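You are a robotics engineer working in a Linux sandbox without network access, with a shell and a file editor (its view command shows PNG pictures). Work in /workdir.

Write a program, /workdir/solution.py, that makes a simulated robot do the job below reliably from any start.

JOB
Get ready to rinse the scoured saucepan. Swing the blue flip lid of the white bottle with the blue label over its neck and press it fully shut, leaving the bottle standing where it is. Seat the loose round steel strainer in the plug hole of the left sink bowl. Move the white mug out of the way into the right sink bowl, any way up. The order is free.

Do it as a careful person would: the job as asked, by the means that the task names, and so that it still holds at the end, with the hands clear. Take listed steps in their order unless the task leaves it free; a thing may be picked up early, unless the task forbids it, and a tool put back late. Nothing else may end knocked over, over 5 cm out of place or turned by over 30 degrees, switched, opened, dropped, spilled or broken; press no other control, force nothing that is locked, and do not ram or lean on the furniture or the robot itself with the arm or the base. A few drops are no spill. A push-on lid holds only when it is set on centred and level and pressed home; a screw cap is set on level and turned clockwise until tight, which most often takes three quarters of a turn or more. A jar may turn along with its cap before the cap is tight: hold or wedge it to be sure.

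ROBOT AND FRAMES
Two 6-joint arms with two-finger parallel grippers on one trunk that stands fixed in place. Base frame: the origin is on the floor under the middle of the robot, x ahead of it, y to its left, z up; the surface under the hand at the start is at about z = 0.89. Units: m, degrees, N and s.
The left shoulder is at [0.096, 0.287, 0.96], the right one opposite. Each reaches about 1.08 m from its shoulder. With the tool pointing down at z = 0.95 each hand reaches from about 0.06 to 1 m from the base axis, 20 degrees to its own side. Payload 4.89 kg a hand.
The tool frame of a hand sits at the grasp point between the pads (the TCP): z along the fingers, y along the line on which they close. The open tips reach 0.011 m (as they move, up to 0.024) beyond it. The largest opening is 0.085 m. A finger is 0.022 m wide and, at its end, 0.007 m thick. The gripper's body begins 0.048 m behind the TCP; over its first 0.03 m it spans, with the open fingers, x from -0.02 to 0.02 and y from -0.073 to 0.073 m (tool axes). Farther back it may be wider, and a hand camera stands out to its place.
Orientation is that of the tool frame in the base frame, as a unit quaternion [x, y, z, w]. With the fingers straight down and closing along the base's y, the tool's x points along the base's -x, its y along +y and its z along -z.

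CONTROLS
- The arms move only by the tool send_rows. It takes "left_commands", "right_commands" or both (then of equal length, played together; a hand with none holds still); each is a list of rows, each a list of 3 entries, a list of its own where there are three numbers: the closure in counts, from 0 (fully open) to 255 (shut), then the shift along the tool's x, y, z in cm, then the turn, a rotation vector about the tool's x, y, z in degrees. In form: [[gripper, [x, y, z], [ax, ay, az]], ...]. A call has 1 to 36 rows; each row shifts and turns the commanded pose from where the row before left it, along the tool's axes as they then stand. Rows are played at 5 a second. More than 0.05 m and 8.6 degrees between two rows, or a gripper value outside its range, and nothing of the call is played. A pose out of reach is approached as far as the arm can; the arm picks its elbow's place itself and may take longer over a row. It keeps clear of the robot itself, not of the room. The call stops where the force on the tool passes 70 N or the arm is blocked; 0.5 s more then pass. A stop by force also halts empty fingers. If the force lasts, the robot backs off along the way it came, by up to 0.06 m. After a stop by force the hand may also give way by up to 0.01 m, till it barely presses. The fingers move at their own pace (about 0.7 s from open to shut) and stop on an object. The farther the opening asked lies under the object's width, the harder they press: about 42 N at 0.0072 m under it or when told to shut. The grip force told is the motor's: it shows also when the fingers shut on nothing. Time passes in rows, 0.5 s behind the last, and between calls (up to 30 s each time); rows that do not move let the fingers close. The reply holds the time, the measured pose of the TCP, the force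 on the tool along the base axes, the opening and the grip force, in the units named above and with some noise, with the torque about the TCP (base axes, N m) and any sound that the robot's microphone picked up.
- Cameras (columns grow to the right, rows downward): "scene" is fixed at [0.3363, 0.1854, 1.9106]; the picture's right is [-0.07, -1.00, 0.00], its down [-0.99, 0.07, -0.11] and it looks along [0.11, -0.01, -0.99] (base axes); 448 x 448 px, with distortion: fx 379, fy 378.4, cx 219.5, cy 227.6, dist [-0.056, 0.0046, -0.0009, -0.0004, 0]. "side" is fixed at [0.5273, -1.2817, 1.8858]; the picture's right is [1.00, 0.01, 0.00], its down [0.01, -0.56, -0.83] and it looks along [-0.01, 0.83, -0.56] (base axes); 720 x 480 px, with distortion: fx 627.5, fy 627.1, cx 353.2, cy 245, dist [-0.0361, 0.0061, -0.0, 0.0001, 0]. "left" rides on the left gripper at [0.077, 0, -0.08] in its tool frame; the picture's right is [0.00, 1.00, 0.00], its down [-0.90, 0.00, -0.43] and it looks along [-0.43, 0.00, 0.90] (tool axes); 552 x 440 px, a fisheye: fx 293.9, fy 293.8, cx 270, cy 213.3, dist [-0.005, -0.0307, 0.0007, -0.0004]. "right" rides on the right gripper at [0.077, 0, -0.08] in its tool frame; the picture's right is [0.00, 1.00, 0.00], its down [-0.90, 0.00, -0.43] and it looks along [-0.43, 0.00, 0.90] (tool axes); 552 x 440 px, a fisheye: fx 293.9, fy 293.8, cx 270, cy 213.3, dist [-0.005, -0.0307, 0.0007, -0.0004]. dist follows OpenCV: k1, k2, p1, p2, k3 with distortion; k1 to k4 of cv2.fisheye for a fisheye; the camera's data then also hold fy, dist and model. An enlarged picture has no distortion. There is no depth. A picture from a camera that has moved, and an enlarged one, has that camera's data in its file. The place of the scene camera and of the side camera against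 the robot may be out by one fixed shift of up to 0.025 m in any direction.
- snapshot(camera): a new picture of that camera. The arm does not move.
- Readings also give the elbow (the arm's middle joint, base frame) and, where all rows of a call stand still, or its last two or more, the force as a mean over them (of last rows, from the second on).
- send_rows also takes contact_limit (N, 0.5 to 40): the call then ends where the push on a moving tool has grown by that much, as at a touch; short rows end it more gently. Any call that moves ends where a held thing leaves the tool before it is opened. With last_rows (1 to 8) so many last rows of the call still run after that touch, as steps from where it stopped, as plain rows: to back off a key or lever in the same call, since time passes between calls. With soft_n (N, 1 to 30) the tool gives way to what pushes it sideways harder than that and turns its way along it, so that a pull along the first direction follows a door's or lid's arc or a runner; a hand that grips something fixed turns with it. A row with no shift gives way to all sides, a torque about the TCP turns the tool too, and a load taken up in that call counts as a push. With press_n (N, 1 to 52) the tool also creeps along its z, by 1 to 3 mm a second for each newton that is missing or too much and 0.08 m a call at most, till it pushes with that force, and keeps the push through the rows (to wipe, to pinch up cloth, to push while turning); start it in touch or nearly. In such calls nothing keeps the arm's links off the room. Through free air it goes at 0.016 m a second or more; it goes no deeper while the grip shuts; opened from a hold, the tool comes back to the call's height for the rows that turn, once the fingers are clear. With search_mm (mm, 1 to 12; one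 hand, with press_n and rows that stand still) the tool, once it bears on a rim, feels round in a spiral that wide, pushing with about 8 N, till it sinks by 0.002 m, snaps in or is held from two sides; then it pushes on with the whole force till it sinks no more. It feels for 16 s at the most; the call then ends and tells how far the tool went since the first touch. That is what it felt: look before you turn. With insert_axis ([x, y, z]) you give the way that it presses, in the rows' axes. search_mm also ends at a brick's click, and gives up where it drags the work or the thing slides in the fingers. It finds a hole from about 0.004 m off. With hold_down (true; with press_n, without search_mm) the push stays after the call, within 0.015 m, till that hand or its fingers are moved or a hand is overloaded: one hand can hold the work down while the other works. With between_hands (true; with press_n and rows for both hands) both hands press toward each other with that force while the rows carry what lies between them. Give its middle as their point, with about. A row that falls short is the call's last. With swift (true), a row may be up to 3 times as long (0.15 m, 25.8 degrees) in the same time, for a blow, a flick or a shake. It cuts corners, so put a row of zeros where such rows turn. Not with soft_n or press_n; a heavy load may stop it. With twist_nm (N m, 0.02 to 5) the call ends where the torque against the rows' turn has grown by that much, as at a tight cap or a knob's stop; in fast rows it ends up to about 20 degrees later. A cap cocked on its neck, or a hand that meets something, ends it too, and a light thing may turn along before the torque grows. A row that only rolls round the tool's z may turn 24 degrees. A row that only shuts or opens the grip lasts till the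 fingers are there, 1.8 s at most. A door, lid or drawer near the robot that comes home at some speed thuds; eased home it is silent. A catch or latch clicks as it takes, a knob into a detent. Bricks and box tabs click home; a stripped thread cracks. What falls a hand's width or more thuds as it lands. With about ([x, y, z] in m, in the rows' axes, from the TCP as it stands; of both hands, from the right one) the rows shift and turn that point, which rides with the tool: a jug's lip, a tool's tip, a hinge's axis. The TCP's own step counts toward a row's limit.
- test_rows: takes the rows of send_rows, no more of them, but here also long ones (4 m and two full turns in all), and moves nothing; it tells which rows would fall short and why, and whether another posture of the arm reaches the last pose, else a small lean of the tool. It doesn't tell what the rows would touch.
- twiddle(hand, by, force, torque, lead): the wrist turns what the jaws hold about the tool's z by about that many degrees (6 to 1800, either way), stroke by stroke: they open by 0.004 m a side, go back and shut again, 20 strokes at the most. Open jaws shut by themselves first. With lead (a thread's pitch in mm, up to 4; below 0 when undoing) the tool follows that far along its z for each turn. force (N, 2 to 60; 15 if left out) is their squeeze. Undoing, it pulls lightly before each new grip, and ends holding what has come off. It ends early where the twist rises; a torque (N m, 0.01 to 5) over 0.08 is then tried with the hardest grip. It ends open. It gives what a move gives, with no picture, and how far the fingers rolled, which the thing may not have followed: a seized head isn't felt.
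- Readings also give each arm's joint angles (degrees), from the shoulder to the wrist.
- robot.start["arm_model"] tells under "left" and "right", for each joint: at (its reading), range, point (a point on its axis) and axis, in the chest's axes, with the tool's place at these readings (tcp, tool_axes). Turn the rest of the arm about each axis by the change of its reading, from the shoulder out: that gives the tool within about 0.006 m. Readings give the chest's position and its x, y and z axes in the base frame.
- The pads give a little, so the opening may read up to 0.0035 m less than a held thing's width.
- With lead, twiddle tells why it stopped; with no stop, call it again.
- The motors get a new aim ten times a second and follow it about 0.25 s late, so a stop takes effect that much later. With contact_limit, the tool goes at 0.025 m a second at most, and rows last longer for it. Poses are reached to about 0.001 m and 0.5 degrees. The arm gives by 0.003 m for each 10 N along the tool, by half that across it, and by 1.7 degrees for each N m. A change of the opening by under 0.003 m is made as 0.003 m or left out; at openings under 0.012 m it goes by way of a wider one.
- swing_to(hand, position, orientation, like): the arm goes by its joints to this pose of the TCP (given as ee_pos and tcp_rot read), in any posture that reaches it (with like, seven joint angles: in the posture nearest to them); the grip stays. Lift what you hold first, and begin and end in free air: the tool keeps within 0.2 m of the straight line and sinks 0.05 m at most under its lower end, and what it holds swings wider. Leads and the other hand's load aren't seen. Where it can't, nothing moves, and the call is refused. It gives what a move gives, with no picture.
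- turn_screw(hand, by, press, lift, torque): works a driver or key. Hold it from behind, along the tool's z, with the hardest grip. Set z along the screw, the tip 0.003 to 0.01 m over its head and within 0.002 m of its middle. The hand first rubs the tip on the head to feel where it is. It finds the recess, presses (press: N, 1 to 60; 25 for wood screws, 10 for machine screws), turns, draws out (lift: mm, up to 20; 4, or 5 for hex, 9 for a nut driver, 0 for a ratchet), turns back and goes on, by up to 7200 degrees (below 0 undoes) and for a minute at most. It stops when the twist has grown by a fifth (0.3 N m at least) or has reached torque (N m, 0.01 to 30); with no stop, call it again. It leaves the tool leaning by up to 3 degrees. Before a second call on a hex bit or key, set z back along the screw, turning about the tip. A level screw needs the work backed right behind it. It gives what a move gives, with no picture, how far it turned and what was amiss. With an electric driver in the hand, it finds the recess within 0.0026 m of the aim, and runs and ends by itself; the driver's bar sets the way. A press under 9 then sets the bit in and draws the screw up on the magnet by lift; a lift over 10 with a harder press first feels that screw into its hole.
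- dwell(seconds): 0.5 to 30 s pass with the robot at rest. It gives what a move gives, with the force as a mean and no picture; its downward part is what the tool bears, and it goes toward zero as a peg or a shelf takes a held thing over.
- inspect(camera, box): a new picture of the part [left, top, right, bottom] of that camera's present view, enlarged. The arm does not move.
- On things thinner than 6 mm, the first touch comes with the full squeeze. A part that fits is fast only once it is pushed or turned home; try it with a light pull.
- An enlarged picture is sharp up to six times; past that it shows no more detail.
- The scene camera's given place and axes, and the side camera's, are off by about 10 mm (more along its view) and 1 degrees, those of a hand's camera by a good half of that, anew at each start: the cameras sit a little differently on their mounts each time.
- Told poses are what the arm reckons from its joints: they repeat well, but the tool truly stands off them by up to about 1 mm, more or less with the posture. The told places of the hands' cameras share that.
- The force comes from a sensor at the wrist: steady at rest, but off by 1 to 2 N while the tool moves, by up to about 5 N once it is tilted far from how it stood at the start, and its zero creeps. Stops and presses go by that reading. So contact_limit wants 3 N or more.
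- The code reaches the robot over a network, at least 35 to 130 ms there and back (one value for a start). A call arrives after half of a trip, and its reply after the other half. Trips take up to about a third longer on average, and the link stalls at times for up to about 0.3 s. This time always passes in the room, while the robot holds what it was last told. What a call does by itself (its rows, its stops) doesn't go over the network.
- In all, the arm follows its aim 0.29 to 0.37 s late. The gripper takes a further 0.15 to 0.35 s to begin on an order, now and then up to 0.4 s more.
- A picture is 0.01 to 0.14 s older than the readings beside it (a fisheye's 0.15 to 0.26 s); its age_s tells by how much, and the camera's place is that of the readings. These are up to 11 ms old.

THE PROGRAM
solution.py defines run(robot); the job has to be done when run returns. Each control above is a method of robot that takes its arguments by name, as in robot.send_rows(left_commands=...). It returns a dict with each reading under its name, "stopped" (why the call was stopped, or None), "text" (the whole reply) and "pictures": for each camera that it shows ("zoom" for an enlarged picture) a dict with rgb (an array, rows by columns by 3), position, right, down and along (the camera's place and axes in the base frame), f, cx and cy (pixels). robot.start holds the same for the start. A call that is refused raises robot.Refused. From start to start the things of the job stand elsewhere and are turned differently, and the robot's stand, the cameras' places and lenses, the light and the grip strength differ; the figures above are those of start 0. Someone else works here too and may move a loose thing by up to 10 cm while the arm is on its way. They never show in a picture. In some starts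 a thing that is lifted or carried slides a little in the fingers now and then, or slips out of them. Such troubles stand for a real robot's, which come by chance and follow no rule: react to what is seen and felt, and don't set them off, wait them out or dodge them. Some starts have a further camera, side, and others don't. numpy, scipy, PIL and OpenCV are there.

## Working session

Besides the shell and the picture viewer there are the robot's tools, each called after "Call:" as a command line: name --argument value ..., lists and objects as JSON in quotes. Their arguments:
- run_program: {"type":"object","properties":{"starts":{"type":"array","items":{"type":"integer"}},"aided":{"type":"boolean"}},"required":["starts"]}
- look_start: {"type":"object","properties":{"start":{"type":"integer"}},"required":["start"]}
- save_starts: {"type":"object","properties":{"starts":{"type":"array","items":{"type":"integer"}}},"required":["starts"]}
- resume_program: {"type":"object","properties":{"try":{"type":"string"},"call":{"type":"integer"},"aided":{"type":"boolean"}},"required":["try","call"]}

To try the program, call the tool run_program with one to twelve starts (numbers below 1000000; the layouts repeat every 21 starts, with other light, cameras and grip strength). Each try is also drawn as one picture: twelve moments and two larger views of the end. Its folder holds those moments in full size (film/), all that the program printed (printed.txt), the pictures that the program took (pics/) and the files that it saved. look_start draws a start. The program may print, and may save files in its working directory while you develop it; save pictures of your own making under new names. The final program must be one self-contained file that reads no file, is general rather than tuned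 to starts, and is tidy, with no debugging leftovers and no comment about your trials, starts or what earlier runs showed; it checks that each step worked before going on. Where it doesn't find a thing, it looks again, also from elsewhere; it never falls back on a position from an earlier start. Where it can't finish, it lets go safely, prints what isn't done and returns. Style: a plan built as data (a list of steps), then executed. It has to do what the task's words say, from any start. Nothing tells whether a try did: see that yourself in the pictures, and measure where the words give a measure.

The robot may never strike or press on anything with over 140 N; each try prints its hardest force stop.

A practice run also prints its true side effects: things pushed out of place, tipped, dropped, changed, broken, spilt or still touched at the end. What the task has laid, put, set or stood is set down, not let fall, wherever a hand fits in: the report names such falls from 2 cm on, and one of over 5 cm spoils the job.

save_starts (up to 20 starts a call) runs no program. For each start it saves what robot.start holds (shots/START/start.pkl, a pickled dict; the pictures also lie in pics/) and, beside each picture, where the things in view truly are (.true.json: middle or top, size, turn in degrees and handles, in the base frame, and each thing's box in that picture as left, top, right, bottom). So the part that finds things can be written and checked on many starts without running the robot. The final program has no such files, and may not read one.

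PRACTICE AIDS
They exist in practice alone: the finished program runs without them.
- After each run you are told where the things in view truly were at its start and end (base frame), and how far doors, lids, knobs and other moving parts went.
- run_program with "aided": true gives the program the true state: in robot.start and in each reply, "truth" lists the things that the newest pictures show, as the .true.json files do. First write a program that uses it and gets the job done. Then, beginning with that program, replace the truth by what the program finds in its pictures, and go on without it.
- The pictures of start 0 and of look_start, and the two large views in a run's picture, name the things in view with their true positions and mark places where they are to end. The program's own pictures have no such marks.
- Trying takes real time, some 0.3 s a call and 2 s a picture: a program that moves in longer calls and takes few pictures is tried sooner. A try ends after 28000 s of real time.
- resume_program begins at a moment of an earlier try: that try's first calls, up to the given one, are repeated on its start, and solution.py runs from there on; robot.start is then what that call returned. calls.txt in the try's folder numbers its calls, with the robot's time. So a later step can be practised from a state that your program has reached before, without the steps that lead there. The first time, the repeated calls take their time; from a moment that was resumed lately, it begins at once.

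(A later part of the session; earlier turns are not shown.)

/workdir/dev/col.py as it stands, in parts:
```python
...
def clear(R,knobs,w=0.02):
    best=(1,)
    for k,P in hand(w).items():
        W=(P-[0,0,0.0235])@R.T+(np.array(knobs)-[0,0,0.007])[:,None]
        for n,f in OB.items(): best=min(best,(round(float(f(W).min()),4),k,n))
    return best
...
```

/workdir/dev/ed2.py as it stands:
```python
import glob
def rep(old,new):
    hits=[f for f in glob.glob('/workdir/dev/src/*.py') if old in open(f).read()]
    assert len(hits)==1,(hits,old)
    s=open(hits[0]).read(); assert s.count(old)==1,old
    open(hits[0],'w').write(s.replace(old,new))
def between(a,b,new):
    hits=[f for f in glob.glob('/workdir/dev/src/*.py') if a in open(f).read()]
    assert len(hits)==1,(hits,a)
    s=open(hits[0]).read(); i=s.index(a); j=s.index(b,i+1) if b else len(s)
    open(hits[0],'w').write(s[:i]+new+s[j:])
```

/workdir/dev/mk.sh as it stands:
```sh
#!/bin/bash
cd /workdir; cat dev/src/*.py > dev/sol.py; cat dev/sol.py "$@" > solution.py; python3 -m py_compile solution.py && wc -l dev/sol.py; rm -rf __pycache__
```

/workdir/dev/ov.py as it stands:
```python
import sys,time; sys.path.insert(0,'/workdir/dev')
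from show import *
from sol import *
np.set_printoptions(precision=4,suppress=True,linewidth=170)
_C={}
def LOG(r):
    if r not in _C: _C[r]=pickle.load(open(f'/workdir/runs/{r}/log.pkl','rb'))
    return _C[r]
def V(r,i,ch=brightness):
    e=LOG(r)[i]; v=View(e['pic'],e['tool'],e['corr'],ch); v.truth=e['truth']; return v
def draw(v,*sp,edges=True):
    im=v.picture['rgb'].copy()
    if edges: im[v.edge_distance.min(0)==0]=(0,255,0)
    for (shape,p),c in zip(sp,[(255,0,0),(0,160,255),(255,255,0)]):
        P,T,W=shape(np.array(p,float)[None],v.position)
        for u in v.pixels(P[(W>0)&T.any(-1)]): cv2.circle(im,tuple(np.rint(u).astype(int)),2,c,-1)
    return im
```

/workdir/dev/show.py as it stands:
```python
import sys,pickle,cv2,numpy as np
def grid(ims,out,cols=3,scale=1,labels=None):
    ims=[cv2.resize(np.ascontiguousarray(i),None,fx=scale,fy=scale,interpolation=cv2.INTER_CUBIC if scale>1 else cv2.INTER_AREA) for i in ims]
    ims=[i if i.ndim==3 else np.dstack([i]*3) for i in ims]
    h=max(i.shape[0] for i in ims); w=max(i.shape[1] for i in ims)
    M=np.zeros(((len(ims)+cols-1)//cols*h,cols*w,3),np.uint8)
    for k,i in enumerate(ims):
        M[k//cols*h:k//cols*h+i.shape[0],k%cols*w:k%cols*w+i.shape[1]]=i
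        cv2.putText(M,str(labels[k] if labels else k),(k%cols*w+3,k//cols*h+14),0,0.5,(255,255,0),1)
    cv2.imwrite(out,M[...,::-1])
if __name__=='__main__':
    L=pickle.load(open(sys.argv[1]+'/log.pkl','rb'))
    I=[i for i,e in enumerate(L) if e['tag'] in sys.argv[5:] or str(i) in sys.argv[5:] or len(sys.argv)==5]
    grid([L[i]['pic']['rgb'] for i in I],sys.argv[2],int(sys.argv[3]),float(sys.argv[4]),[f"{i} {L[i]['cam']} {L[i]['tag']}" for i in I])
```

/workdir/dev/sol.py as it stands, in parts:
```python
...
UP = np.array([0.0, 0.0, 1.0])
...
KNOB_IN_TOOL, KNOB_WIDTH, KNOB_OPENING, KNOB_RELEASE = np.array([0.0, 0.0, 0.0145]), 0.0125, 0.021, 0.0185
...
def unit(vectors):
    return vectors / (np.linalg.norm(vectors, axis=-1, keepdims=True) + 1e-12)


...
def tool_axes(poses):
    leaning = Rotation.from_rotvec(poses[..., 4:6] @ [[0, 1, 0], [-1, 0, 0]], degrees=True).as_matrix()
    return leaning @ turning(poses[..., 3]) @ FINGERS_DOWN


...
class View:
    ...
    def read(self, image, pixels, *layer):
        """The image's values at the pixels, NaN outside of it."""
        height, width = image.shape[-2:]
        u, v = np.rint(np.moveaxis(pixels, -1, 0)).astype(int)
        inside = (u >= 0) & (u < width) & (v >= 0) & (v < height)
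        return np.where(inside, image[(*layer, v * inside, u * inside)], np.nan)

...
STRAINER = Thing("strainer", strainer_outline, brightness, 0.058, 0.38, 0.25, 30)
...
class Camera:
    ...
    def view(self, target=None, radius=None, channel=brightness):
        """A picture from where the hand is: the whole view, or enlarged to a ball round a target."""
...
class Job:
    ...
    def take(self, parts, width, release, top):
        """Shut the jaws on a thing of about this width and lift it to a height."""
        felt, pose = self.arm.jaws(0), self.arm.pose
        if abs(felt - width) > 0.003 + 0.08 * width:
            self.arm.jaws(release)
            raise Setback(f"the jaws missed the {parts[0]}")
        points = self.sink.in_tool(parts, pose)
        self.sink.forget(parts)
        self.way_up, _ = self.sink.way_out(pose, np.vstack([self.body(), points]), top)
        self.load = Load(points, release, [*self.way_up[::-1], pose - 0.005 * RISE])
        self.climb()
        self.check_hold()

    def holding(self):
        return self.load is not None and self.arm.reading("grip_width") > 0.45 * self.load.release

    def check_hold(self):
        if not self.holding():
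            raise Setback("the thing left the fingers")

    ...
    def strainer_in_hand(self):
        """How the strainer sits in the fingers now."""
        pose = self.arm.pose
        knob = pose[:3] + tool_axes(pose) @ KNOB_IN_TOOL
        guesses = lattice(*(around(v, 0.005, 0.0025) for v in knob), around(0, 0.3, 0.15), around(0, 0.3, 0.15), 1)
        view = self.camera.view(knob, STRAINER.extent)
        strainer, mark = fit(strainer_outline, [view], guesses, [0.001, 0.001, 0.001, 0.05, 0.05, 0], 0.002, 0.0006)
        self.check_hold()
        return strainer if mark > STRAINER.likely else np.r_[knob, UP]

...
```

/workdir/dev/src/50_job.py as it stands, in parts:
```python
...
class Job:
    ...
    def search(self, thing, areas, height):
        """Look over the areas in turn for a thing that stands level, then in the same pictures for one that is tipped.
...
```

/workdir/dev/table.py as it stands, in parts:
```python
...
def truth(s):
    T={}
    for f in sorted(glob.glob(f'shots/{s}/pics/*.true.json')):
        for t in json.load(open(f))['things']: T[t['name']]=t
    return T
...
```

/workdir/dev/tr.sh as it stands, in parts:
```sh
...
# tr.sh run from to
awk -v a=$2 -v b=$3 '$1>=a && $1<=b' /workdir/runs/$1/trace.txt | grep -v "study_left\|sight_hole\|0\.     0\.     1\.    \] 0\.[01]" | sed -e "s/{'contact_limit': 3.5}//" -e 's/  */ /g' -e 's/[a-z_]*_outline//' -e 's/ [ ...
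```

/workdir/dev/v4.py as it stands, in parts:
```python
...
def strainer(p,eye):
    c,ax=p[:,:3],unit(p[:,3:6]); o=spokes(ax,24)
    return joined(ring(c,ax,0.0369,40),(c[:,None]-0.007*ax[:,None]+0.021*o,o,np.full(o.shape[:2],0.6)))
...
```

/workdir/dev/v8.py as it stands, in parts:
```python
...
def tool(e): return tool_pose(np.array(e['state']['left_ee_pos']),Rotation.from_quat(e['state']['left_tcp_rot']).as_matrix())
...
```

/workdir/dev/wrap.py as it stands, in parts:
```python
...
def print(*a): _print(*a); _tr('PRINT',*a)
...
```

```bash
cd /workdir; grep -H -B1 "fit strainer_in_hand" runs/*/trace.txt | grep -v '^--' | sed -e 's#runs/##; s#/trace.txt.# #; s/fit strainer_in_hand strainer_outline//' -e "s/{'contact_limit': 3.5}//" -e 's/  */ /g' | paste - - | cut -c1-200 | tail -45
```

```text
017_start0 321.0 [0.589 0.4052 0.8119] w 0.0125 [-1.0, 0.0, -0.1] strainer [0.592, 0.403, 0.788] y-176 t8	017_start0 322.1 [39] [ 0.5901 0.4035 0.7982 -0.1416 -0.0103 1. ] 0.44 0.3s
017_start13 277.7 [0.5855 0.4052 0.8114] w 0.0125 [0.6, 0.9, 0.9] 	017_start13 278.9 [33] [ 0.5886 0.4032 0.8006 -0.2246 0.1406 1. ] 0.45 0.2s
017_start14 286.4 [0.5379 0.4542 0.8111] w 0.0136 [1.3, 1.0, 1.3] 	017_start14 287.7 [33] [ 0.5409 0.4502 0.7977 -0.0659 -0.067 1. ] 0.41 0.2s
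017_start16 282.9 [0.5818 0.4074 0.812 ] w 0.0112 [-0.9, -0.7, -0.4] strainer [0.583, 0.405, 0.788] y-96 t5	017_start16 284.0 [33] [ 0.5828 0.4057 0.7978 -0.1027 0.036 1. ] 0.46 0.2s
017_start18 273.4 [0.5371 0.4545 0.8111] w 0.0132 [0.1, 0.8, 0.0] strainer [0.541, 0.452, 0.787] y-44 t5	017_start18 274.4 [33] [ 0.5404 0.4511 0.7966 -0.077 0.0614 1. ] 0.43 0.2s
017_start19 434.3 [0.586 0.4044 0.8099] w 0.0137 [-0.3, -0.7, 0.9] strainer [0.59, 0.402, 0.787] y-89 t5	017_start19 435.3 [62] [ 0.5902 0.4016 0.7956 -0.0687 -0.0636 1. ] 0.38 0.3s
017_start20 280.8 [0.5861 0.4035 0.8127] w 0.0136 [-0.1, 0.1, 0.3] strainer [0.591, 0.402, 0.79] y-89 t4	017_start20 281.9 [33] [ 0.5911 0.4009 0.7989 -0.0328 -0.0136 1. ] 0.4 0.2s
017_start23 301.1 [0.5363 0.4034 0.813 ] w 0.0137 [-0.2, 0.3, -0.1] 	017_start23 302.1 [37] [ 0.54 0.4 0.7989 -0.0329 -0.0137 1. ] 0.41 0.2s
018_start19 804.7 [0.5862 0.4033 0.8123] w 0.0137 [-0.4, -0.6, 0.7] strainer [0.591, 0.402, 0.789] y-89 t5	018_start19 805.7 [72] [ 0.5916 0.4008 0.7988 -0.068 -0.0735 1. ] 0.39 0.2s
020_start24 317.5 [0.5353 0.4531 0.8137] w 0.0112 [0.8, -0.3, 0.1] 	020_start24 318.5 [34] [ 0.539 0.4527 0.8004 -0.3163 0.0989 1. ] 0.31 0.2s
020_start26 433.9 [0.5873 0.4036 0.8129] w 0.0113 [-0.6, -0.4, -0.5] 	020_start26 435.0 [50] [ 0.5898 0.4015 0.8016 -0.322 0.0143 1. ] 0.38 0.2s
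020_start27 496.9 [0.5314 0.4159 0.8122] w 0.0117 [0.5, 0.6, -0.6] strainer [0.534, 0.415, 0.79] y161 t6	020_start27 498.0 [57] [ 0.532 0.4154 0.8002 -0.1013 -0.0107 1. ] 0.4 0.2s
020_start28 400.2 [0.5874 0.4031 0.8132] w 0.0111 [0.7, 0.4, -0.3] strainer [0.588, 0.395, 0.79] y65 t16	020_start28 401.3 [45] [ 0.585 0.3978 0.8013 -0.1934 0.2532 1. ] 0.31 0.2s
020_start30 331.2 [0.5855 0.4049 0.8134] w 0.0137 [-0.4, -0.2, 0.9] 	020_start30 332.3 [34] [ 0.5884 0.4024 0.8005 -0.0335 -0.0761 1. ] 0.39 0.5s
020_start31 534.3 [0.5822 0.419 0.8128] w 0.0122 [0.2, 0.0, -0.2] strainer [0.583, 0.418, 0.789] y-92 t7	020_start31 535.4 [66] [ 0.5824 0.418 0.7988 -0.1178 -0.0586 1. ] 0.38 0.2s
021_start33 333.6 [0.5861 0.4023 0.8105] w 0.0136 [0.3, 1.1, -0.1] strainer [0.59, 0.401, 0.787] y-89 t4	021_start33 334.7 [36] [0.5882 0.3983 0.7994 0.0157 0.0051 1. ] 0.32 0.3s
022_start25 406.5 [0.5323 0.4048 0.8135] w 0.0123 [1.4, 0.3, -0.7] strainer [0.536, 0.404, 0.79] y-77 t9	022_start25 407.6 [39] [ 0.5351 0.4038 0.8005 -0.1686 0.0111 1. ] 0.38 0.2s
022_start28 382.9 [0.5809 0.4048 0.8136] w 0.0117 [-0.6, 0.3, 0.3] 	022_start28 384.1 [40] [ 0.583 0.4053 0.8024 -0.1599 0.0165 1. ] 0.35 0.2s
022_start32 404.9 [0.5287 0.4553 0.8113] w 0.0136 [0.0, -0.4, 0.2] strainer [0.532, 0.454, 0.788] y-31 t5	022_start32 406.0 [39] [ 0.5329 0.4539 0.7973 0.0586 -0.0862 1. ] 0.38 0.2s
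023_start24 564.0 [0.5387 0.4541 0.8128] w 0.0129 [0.9, 0.7, 0.8] strainer [0.543, 0.452, 0.788] y-73 t4	023_start24 565.0 [62] [ 0.5432 0.452 0.7987 -0.031 0.008 1. ] 0.37 0.2s
023_start26 496.6 [0.5873 0.4033 0.8126] w 0.0136 [-0.4, -0.3, -0.6] strainer [0.592, 0.402, 0.79] y-87 t4	023_start26 497.7 [53] [ 0.5913 0.4005 0.7991 0.0072 -0.1277 1. ] 0.39 0.2s
023_start27 502.1 [0.5358 0.4055 0.8108] w 0.0135 [1.6, 1.5, -0.4] strainer [0.54, 0.403, 0.788] y-58 t5	023_start27 503.3 [53] [ 0.5389 0.4028 0.798 -0.037 -0.0651 1. ] 0.4 0.2s
023_start32 495.0 [0.5373 0.4538 0.8125] w 0.0132 [-0.7, -1.1, 0.1] 	023_start32 496.1 [53] [ 0.5424 0.4511 0.7994 -0.0178 -0.0737 1. ] 0.37 0.2s
023_start35 477.0 [0.5364 0.4549 0.8133] w 0.0136 [-0.2, -0.1, 0.1] 	023_start35 478.1 [53] [ 0.5402 0.4511 0.801 -0.0136 -0.0722 1. ] 0.42 0.2s
028_start1004 298.5 [0.587 0.4068 0.8124] w 0.0137 [0.0, -0.8, -0.6] 	028_start1004 299.7 [37] [ 0.5969 0.4063 0.7956 -0.0359 -0.0229 1. ] 0.39 0.2s
028_start1004 472.3 [0.5883 0.4044 0.8125] w 0.0115 [0.0, -1.1, -1.0] 	028_start1004 473.4 [58] [ 0.5947 0.4053 0.7997 -0.3154 0.0432 1. ] 0.38 0.2s
028_start1005 304.9 [0.5345 0.4527 0.8129] w 0.0111 [0.3, -1.6, 0.3] strainer [0.541, 0.45, 0.791] y-29 t16	028_start1005 306.1 [37] [ 0.5386 0.4516 0.8007 -0.2151 0.1866 1. ] 0.41 0.2s
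```

```bash
cd /workdir; grep -H "calibrate" runs/02[0-8]*/trace.txt | awk 'NR%2==0' | sed -e 's#runs/##; s#/trace.txt.# #; s/array//g; s/  */ /g' | cut -c1-150 | tail -24; echo; sed -n 1,22p runs/028_start1004/trace.txt | sed -e 's/array//g; s/  */ /g' | cut -c1-170
cd dev; python3 - <<'E'
from ov import *
r='028_start1004'
ims=[]
for i,p in ((37,[0.5969,0.4063,0.7956,-0.0359,-0.0229,1]),(58,[0.5947,0.4053,0.7997,-0.3154,0.0432,1]),(38,[0.5806,0.3847,0.7724,0.1663,0.0551,1]),(59,[0.5857,0.3851,0.7691,-0.0152,-0.0135,1])):
    v=V(r,i); print(i,v.truth.get('sink strainer'), v.tool)
    ims.append(draw(v,(strainer_outline,p),edges=False))
grid(ims,'/workdir/dev/o1.png',2,0.7)
E
```

```text
020_start24 68.0 calibrate (([ 0.5335, -0.0609, 0.773 ]), ([ 0.2872, 1.2507, -4.7611]), ([ 0.0836, -0.1099, -0.2189, -0.0591, 0.0157])) 0.0s
020_start25 72.5 calibrate (([ 0.5336, -0.1121, 0.773 ]), ([ 2.5499, -1.8596, 0.5108]), ([-0.1879, -0.3691, 0.3935, -0.1498, 0.0474])) 0.0s
020_start26 70.3 calibrate (([ 0.583 , -0.1113, 0.773 ]), ([ 2.4333, -1.2907, 2.724 ]), ([ 0.1219, 0.0984, -0.5896, -0.0001, -0.0538])) 0.0s
020_start27 73.1 calibrate (([ 0.533 , -0.1104, 0.773 ]), ([1.3754, 3.557 , 1.3856]), ([ 0.2339, -0.4477, -0.231 , -0.0038, -0.119 ])) 0.0s
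020_start28 71.2 calibrate (([ 0.5831, -0.1106, 0.773 ]), ([-1.6433, -1.9001, -4.9741]), ([ 0.1419, 0.1028, 0.2189, 0.003 , -0.0132])) 0.0s
020_start29 69.6 calibrate (([ 0.5837, -0.1108, 0.773 ]), ([ 0.6494, 7.8539, 13.9957]), ([ 0.1327, -0.442 , 0.0989, -0.0183, 0.0555])) 0.0s
020_start30 74.3 calibrate (([ 0.5832, -0.1109, 0.773 ]), ([ -2.1017, 0.3996, -12.5914]), ([-0.0992, -0.1986, 0.198 , 0.01 , 0.0801])) 0.0s
020_start31 72.7 calibrate (([ 0.5839, -0.1105, 0.773 ]), ([ 5.3976, -0.6259, 3.5673]), ([ 0.0182, -0.4244, 0.5282, -0.0212, -0.0506])) 0.0s
021_start25 71.3 calibrate (([ 0.5336, -0.1121, 0.773 ]), ([ 2.5651, -1.5787, 0.4066]), ([-0.1584, -0.353 , 0.3199, -0.153 , 0.038 ])) 0.0s
021_start27 72.6 calibrate (([ 0.5331, -0.1103, 0.773 ]), ([1.2444, 3.1986, 1.4646]), ([ 0.183 , -0.4098, -0.3117, -0.0003, -0.1382])) 0.0s
021_start31 72.2 calibrate (([ 0.584 , -0.1104, 0.773 ]), ([ 5.5301, -0.7184, 3.5238]), ([-0.0036, -0.464 , 0.5278, 0.0304, -0.0563])) 0.0s
021_start32 72.1 calibrate (([ 0.5343, -0.0612, 0.773 ]), ([2.4362, 4.4326, 6.4554]), ([ 0.3735, -0.6392, 0.0044, 0.0598, -0.0202])) 0.0s
021_start33 69.9 calibrate (([ 0.5831, -0.1112, 0.773 ]), ([0.7997, 1.4786, 2.2498]), ([0.0011, 0.0815, 0.1936, 0.1351, 0.0115])) 0.0s
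021_start34 70.7 calibrate (([ 0.5837, -0.1097, 0.773 ]), ([-0.6286, 0.8996, -1.043 ]), ([-0.5291, -0.5381, 0.2825, -0.2051, -0.0686])) 0.0s
022_start25 71.1 calibrate (([ 0.5338, -0.1119, 0.773 ]), ([ 2.3009, -1.6215, 0.5471]), ([-0.1403, -0.3311, 0.364 , -0.0952, 0.0313])) 0.0s
022_start28 70.1 calibrate (([ 0.5832, -0.1105, 0.773 ]), ([-1.8387, -1.7281, -5.1059]), ([ 0.1414, 0.1457, 0.143 , 0.0206, -0.0176])) 0.0s
022_start32 71.7 calibrate (([ 0.5341, -0.0614, 0.773 ]), ([2.2868, 4.0572, 6.3318]), ([ 0.3288, -0.6125, 0.0067, 0.0623, -0.0164])) 0.0s
023_start24 68.5 calibrate (([ 0.5336, -0.0609, 0.773 ]), ([ 0.4521, 1.0713, -4.7619]), ([ 0.0691, -0.1622, -0.1035, -0.0209, 0.0025])) 0.0s
023_start26 69.6 calibrate (([ 0.5828, -0.1111, 0.773 ]), ([ 2.1172, -1.5239, 2.5594]), ([ 0.0876, 0.1444, -0.6055, -0.0053, 0.0018])) 0.0s
023_start27 73.1 calibrate (([ 0.533 , -0.1103, 0.773 ]), ([1.2313, 3.3822, 1.5136]), ([ 0.2129, -0.4034, -0.2378, 0.0141, -0.0916])) 0.0s
023_start32 72.5 calibrate (([ 0.5344, -0.0613, 0.773 ]), ([2.1926, 4.2328, 6.381 ]), ([ 0.3233, -0.5728, -0.0493, 0.0496, -0.0691])) 0.0s
023_start35 67.6 calibrate (([ 0.5339, -0.0611, 0.773 ]), ([-6.6812, 4.492 , 2.4342]), ([-0.2419, -0.076 , -0.6766, 0.1026, -0.0317])) 0.0s
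028_start1004 69.5 calibrate (([ 0.5849, -0.1101, 0.773 ]), ([ 1.0407, -5.4685, -3.5024]), ([-0.2993, -0.0599, 0.4991, 0.3171, 0.0518])) 0.0s
028_start1005 73.9 calibrate (([ 0.5332, -0.0603, 0.773 ]), ([2.8505, 3.2209, 8.2531]), ([ 0.3819, -0.0341, -0.1805, 0.0286, -0.132 ])) 0.0s

6.1 fit survey hole_outline [0] [ 0.5949 -0.1196 0.7606] 0.98 0.2s
22.4 fit sight_hole hole_outline [1] [ 0.5837 -0.1156 0.7713] 0.98 0.1s
22.4 fit sight_hole hole_outline [2] [ 0.5838 -0.115 0.7727] 0.96 0.1s
22.4 fit sight_hole hole_outline [3] [ 0.5845 -0.1074 0.7747] 0.96 0.1s
22.4 calibrate (([ 0.5832, -0.1121, 0.773 ]), ([ 1.1011, -5.303 , -2.2517]), ([-0.2256, -0.1295, 0.8014, -0.0018, 0.0681])) 0.0s
36.9 fit study_left_bowl hole_outline [4, 5, 6] [0.5843 0.3835 0.773 ] 0.59 0.4s
36.9 fit study_left_bowl pan_outline [4, 5, 6] [0.6376 0.2707 0.773 ] 0.79 0.2s
36.9 fit study_left_bowl pan_handle_outline [4, 5, 6] [ 0.6376 0.2707 134.1042] 0.55 0.1s
36.9 fit study_left_bowl glass_outline [4, 5, 6] [0.6657 0.4182 0.773 ] 0.53 0.3s
51.7 fit spot_cap flip_cap_outline [7, 8, 9] [ 0.6407 0.019 0.9771 -0.021 118.4586] 0.62 3.2s
69.5 fit sight_hole hole_outline [10] [ 0.5845 -0.1099 0.7715] 0.96 0.1s
69.5 fit sight_hole hole_outline [11] [ 0.5849 -0.1108 0.7719] 0.89 0.1s
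69.5 fit sight_hole hole_outline [12] [ 0.5848 -0.1111 0.7717] 0.96 0.1s
69.5 calibrate (([ 0.5849, -0.1101, 0.773 ]), ([ 1.0407, -5.4685, -3.5024]), ([-0.2993, -0.0599, 0.4991, 0.3171, 0.0518])) 0.0s
85.4 fit find_cap flip_cap_outline [13, 14, 15] [ 0.6411 0.0209 0.9791 0.1116 120.6414] 0.72 1.9s
93.2 fit confirm flip_cap_outline [16] [ 0.6416 0.0209 0.9791 0.1116 120.6414] 0.68 0.5s
96.8 [0.7163 0.0213 1.0172] w 0.0 [0.1, -0.2, 0.0] {'contact_limit': 3.5} 
98.0 fit confirm flip_cap_outline [17] [ 0.6415 0.0207 0.9791 0.1116 120.6414] 0.63 0.5s
106.4 [0.6331 0.0203 1.0212] w 0.0 [-0.2, 0.1, 0.1] flip lid [0.641, 0.02, 0.988] y12 t0
110.3 [0.6365 0.0206 1.0148] w 0.0 [-0.1, 0.0, 1.4] {'contact_limit': 3.5} TOUCH flip lid [0.64, 0.02, 0.985] y5 t0
111.8 [0.6364 0.0206 1.0147] w 0.0 [0.4, -0.5, 1.1] {'contact_limit': 3.5} TOUCH 
113.5 [0.6364 0.0206 1.0143] w 0.0 [-1.4, 0.5, 9.6] {'press_n': 10} 
37 {'name': 'sink strainer', 'centre': [0.325, 0.318, 0.91], 'size': [0.073, 0.074, 0.02], 'yaw': -90.0, 'tilt': 0, 'foot_top_z': [0.9, 0.919], 'handles': [[0.325, 0.317, 0.916]]} [  0.5871   0.4068   0.8126  40.7187 -14.7789   8.7476]
58 {'name': 'sink strainer', 'centre': [0.325, 0.318, 0.91], 'size': [0.073, 0.074, 0.02], 'yaw': -90.0, 'tilt': 0, 'foot_top_z': [0.9, 0.919], 'handles': [[0.325, 0.317, 0.916]]} [  0.5883   0.4044   0.8126  45.1326 -15.988    8.1854]
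38 {'name': 'sink strainer', 'centre': [0.325, 0.318, 0.91], 'size': [0.073, 0.074, 0.02], 'yaw': -90.0, 'tilt': 0, 'foot_top_z': [0.9, 0.919], 'handles': [[0.325, 0.317, 0.916]]} [ 0.546   0.3716  0.9402 20.1487 -0.     -0.    ]
59 {'name': 'sink strainer', 'centre': [0.325, 0.318, 0.91], 'size': [0.073, 0.074, 0.02], 'yaw': -90.0, 'tilt': 0, 'foot_top_z': [0.9, 0.919], 'handles': [[0.325, 0.317, 0.916]]} [ 0.528   0.3882  0.9403 20.3944 -0.1331  0.0925]
```

View /workdir/dev/o1.png

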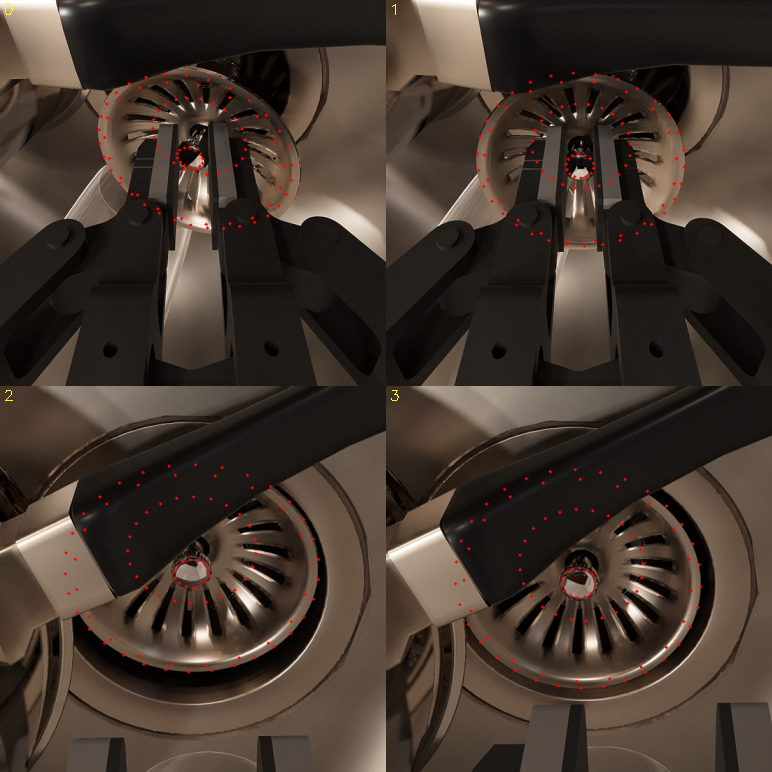

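```bash
cd /workdir/dev; cat > p5.py <<'E'
from ov import *
import ov, glob, re
rows=[]
for f in sorted(glob.glob('/workdir/runs/*/trace.txt')):
    r=f.split('/')[3]; L=open(f).read().splitlines()
    for a,b in zip(L,L[1:]):
        if 'fit strainer_in_hand' not in b: continue
        m=re.search(r'\[(\d+)\] \[([^\]]*)\]',b); i=int(m[1]); p=np.array(m[2].split(),float)
        try: v=V(r,i)
        except Exception as e: print(r,'skip',str(e)[:40]); continue
        A=tool_axes(v.tool); T=v.tool[:3]
        cam=(v.position-T)@A; q=(p[:3]-T)@A
        ray=cam+(q-cam)*(KNOB_IN_TOOL[2]-cam[2])/(q[2]-cam[2])
        t=v.truth.get('sink strainer'); k=None
        if t and np.linalg.norm(np.array(t['centre'])-p[:3])<0.02: k=(np.array(t['handles'][0])+0.003*unit(p[3:])-T)@A
        print(r.ljust(14),'fit',np.round(q*1000,1),'ray',np.round(ray[:2]*1000,1),'true',None if k is None else np.round(k*1000,1))
    ov._C.clear()
E
python3 p5.py
```

```text
017_start0     fit [ 0.2  0.2 13.8] ray [-0.5  0.3] true [ 0.4 -0.4 14.1]
017_start13    fit [ 0.3 -0.4 11.6] ray [-2.1 -0.5] true None
017_start14    fit [ 0.8 -0.9 14.2] ray [ 0.6 -0.9] true None
017_start16    fit [-0.3 -0.6 14.2] ray [-0.5 -0.6] true [ 0.7  0.2 15.1]
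017_start18    fit [-0.  -0.5 14.9] ray [ 0.3 -0.5] true [ 0.3 -0.2 14.4]
017_start19    fit [ 0.1 -0.8 15.2] ray [ 0.7 -0.8] true [ 1.6 -0.7 13.7]
017_start20    fit [-0.3 -1.3 14.9] ray [-0.  -1.3] true [-0.3 -1.1 14.8]
017_start23    fit [ 0.4 -0.9 15. ] ray [ 0.8 -0.9] true None
018_start19    fit [-0.6 -1.4 14.8] ray [-0.4 -1.4] true [-0.  -0.9 14.4]
020_start24    fit [-1.4  0.8 13.8] ray [-1.9  0.8] true None
020_start26    fit [ 0.5 -0.1 11.8] ray [-1.8 -0.2] true None
020_start27    fit [-0.   0.4 12.1] ray [-1.9  0.3] true [ 0.5  0.3 12.3]
020_start28    fit [ 6.2  0.9 11.9] ray [4.2 1. ] true [ 6.8  0.5 14.5]
020_start30    fit [ 0.5 -0.3 13.4] ray [-0.3 -0.3] true None
020_start31    fit [ 0.   0.3 13.9] ray [-0.5  0.3] true [ 0.8 -0.5 14.8]
021_start33    fit [ 1.9 -1.4 11.9] ray [-0.2 -1.5] true [-0.5 -0.8 14.3]
022_start25    fit [-0.7 -0.4 13.4] ray [-1.6 -0.4] true [-0.6  0.3 13.8]
022_start28    fit [-1.7  0.6 11.3] ray [-4.4  0.7] true None
022_start32    fit [-0.7 -0.6 14.9] ray [-0.4 -0.6] true [-0.8 -1.1 14.3]
023_start24    fit [-0.8 -0.5 14.9] ray [-0.5 -0.5] true [ 0.1 -0.9 15.7]
023_start26    fit [ 0.1 -1.1 14.4] ray [ 0.  -1.1] true [-0.5 -1.5 14.7]
023_start27    fit [ 0.9 -0.3 13.5] ray [ 0.1 -0.3] true [ 0.8 -1.7 13.9]
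023_start32    fit [-0.3 -1.5 14.2] ray [-0.5 -1.5] true None
023_start35    fit [ 0.2 -1.6 13.4] ray [-0.7 -1.5] true None
028_start1004  fit [-5.4 -1.6 18.8] ray [-1.5 -1.5] true None
028_start1004  fit [-3.9  0.1 13.9] ray [-4.4  0.1] true None
028_start1005  fit [-1.2 -0.1 13. ] ray [-2.5 -0.1] true [-1.7 -0.4 13.9]
```

```bash
cd /workdir/dev; python3 - <<'E'
from ed2 import *
rep('''        """How the strainer sits in the fingers now."""
''','''        """How the strainer sits in the fingers now; one picture tells its distance badly, so the grasp bounds that."""
''')
rep('''        self.check_hold()
        return strainer if mark > STRAINER.likely else np.r_[knob, UP]
''','''        self.check_hold()
        sight, fingers = strainer[:3] - view.position, tool_axes(pose)[:, 2]
        depth = (strainer[:3] - knob) @ fingers
        strainer[:3] -= sight * (depth - np.clip(depth, -0.0025, 0.0005)) / (sight @ fingers)
        return strainer if mark > STRAINER.likely else np.r_[knob, UP]
''')
E
cd /workdir; dev/mk.sh dev/wrap.py; awk 'length>120' dev/sol.py
```

```text
1287 dev/sol.py
```

Call:
resume_program --try "024_start1005" --call 121 --aided true

```text
start 1005: the program ran to its end; ended at 534 s after 214 calls; force stops 0; side effects: none; picture: runs/029_start1005/film.png
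truly, at the start (base frame, m): cream cleaner flip lid middle [0.623, 0.07, 0.995], turned to 120.0 degrees (shut 0.0, open 150.0); sink strainer middle [0.275, 0.368, 0.91], turned -90.0 degrees; mug middle [0.46, 0.308, 0.813], turned 102.0 degrees; right sink bowl top [0.544, -0.001, 0.773], turned -90.0 degrees; tap spout middle [0.641, 0.244, 0.954], turned to 0.0 degrees (shut 0.0, open 113.0); tap lever middle [0.671, 0.17, 0.988], turned to -0.0 degrees (shut 0.0, open 24.0); cream cleaner middle [0.59, 0.07, 0.876], turned -90.0 degrees; sponge middle [0.45, -0.295, 0.916]
truly, at the end (base frame, m): cream cleaner flip lid middle [0.59, 0.07, 0.983], turned to -0.0 degrees (shut 0.0, open 150.0); sink strainer middle [0.532, 0.435, 0.759], turned -45.0 degrees; left plug hole top [0.534, 0.435, 0.749], turned -90.0 degrees; mug middle [0.474, 0.042, 0.814], turned -58.0 degrees; right sink bowl top [0.544, -0.001, 0.773], turned -90.0 degrees; tap lever middle [0.671, 0.17, 0.988], turned to -0.0 degrees (shut 0.0, open 24.0); tap spout middle [0.641, 0.244, 0.954], turned to 0.0 degrees (shut 0.0, open 113.0); tap heat control middle [0.683, 0.181, 0.963], turned to 45.0 degrees (shut 45.0, open -45.0); cream cleaner middle [0.59, 0.07, 0.876], turned -90.0 degrees; sponge middle [0.45, -0.295, 0.916]; steel scourer middle [0.563, -0.294, 0.915]; saucepan middle [0.539, 0.374, 0.818], turned 135.0 degrees; dish rack middle [0.678, -0.59, 0.966], turned -90.0 degrees; washing-up liquid middle [0.665, -0.295, 1.012], turned -15.0 degrees; drip tray middle [0.678, -0.59, 0.906], turned -90.0 degrees; soap pump middle [0.751, -0.125, 0.976], slid to -0.0 (shut 0.0, open 0.013)
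truly, parts that move: cream cleaner flip lid turns from 0 (shut) to 150 (open) degrees: 120 at the start, -0 to 120 on the way, -0 at the end; tap spout turns from 0 (shut) to 113 (open) degrees: 0 at the start, 0 to 0 on the way, 0 at the end; tap lever turns from 0 (shut) to 24 (open) degrees: -0 at the start, -0 to -0 on the way, -0 at the end; tap heat control turns from 45 (shut) to -45 (open) degrees: 45 at the start, 45 to 45 on the way, 45 at the end; soap pump slides from 0 (shut) to 13 (open) mm: -0 at the start, -0 to -0 on the way, -0 at the end; left sink cupboard door turns from 0 (shut) to 80 (open) degrees: 0 at the start, 0 to 0 on the way, 0 at the end
All done.
```

```bash
cd /workdir; dev/mk.sh; grep -n -i -E "truth|pickle|open\(|trace|_Spy" solution.py; md5sum solution.py
```

```text
1287 dev/sol.py
db4167d7de73372b579d9c4f7da8b8ff  solution.py
```

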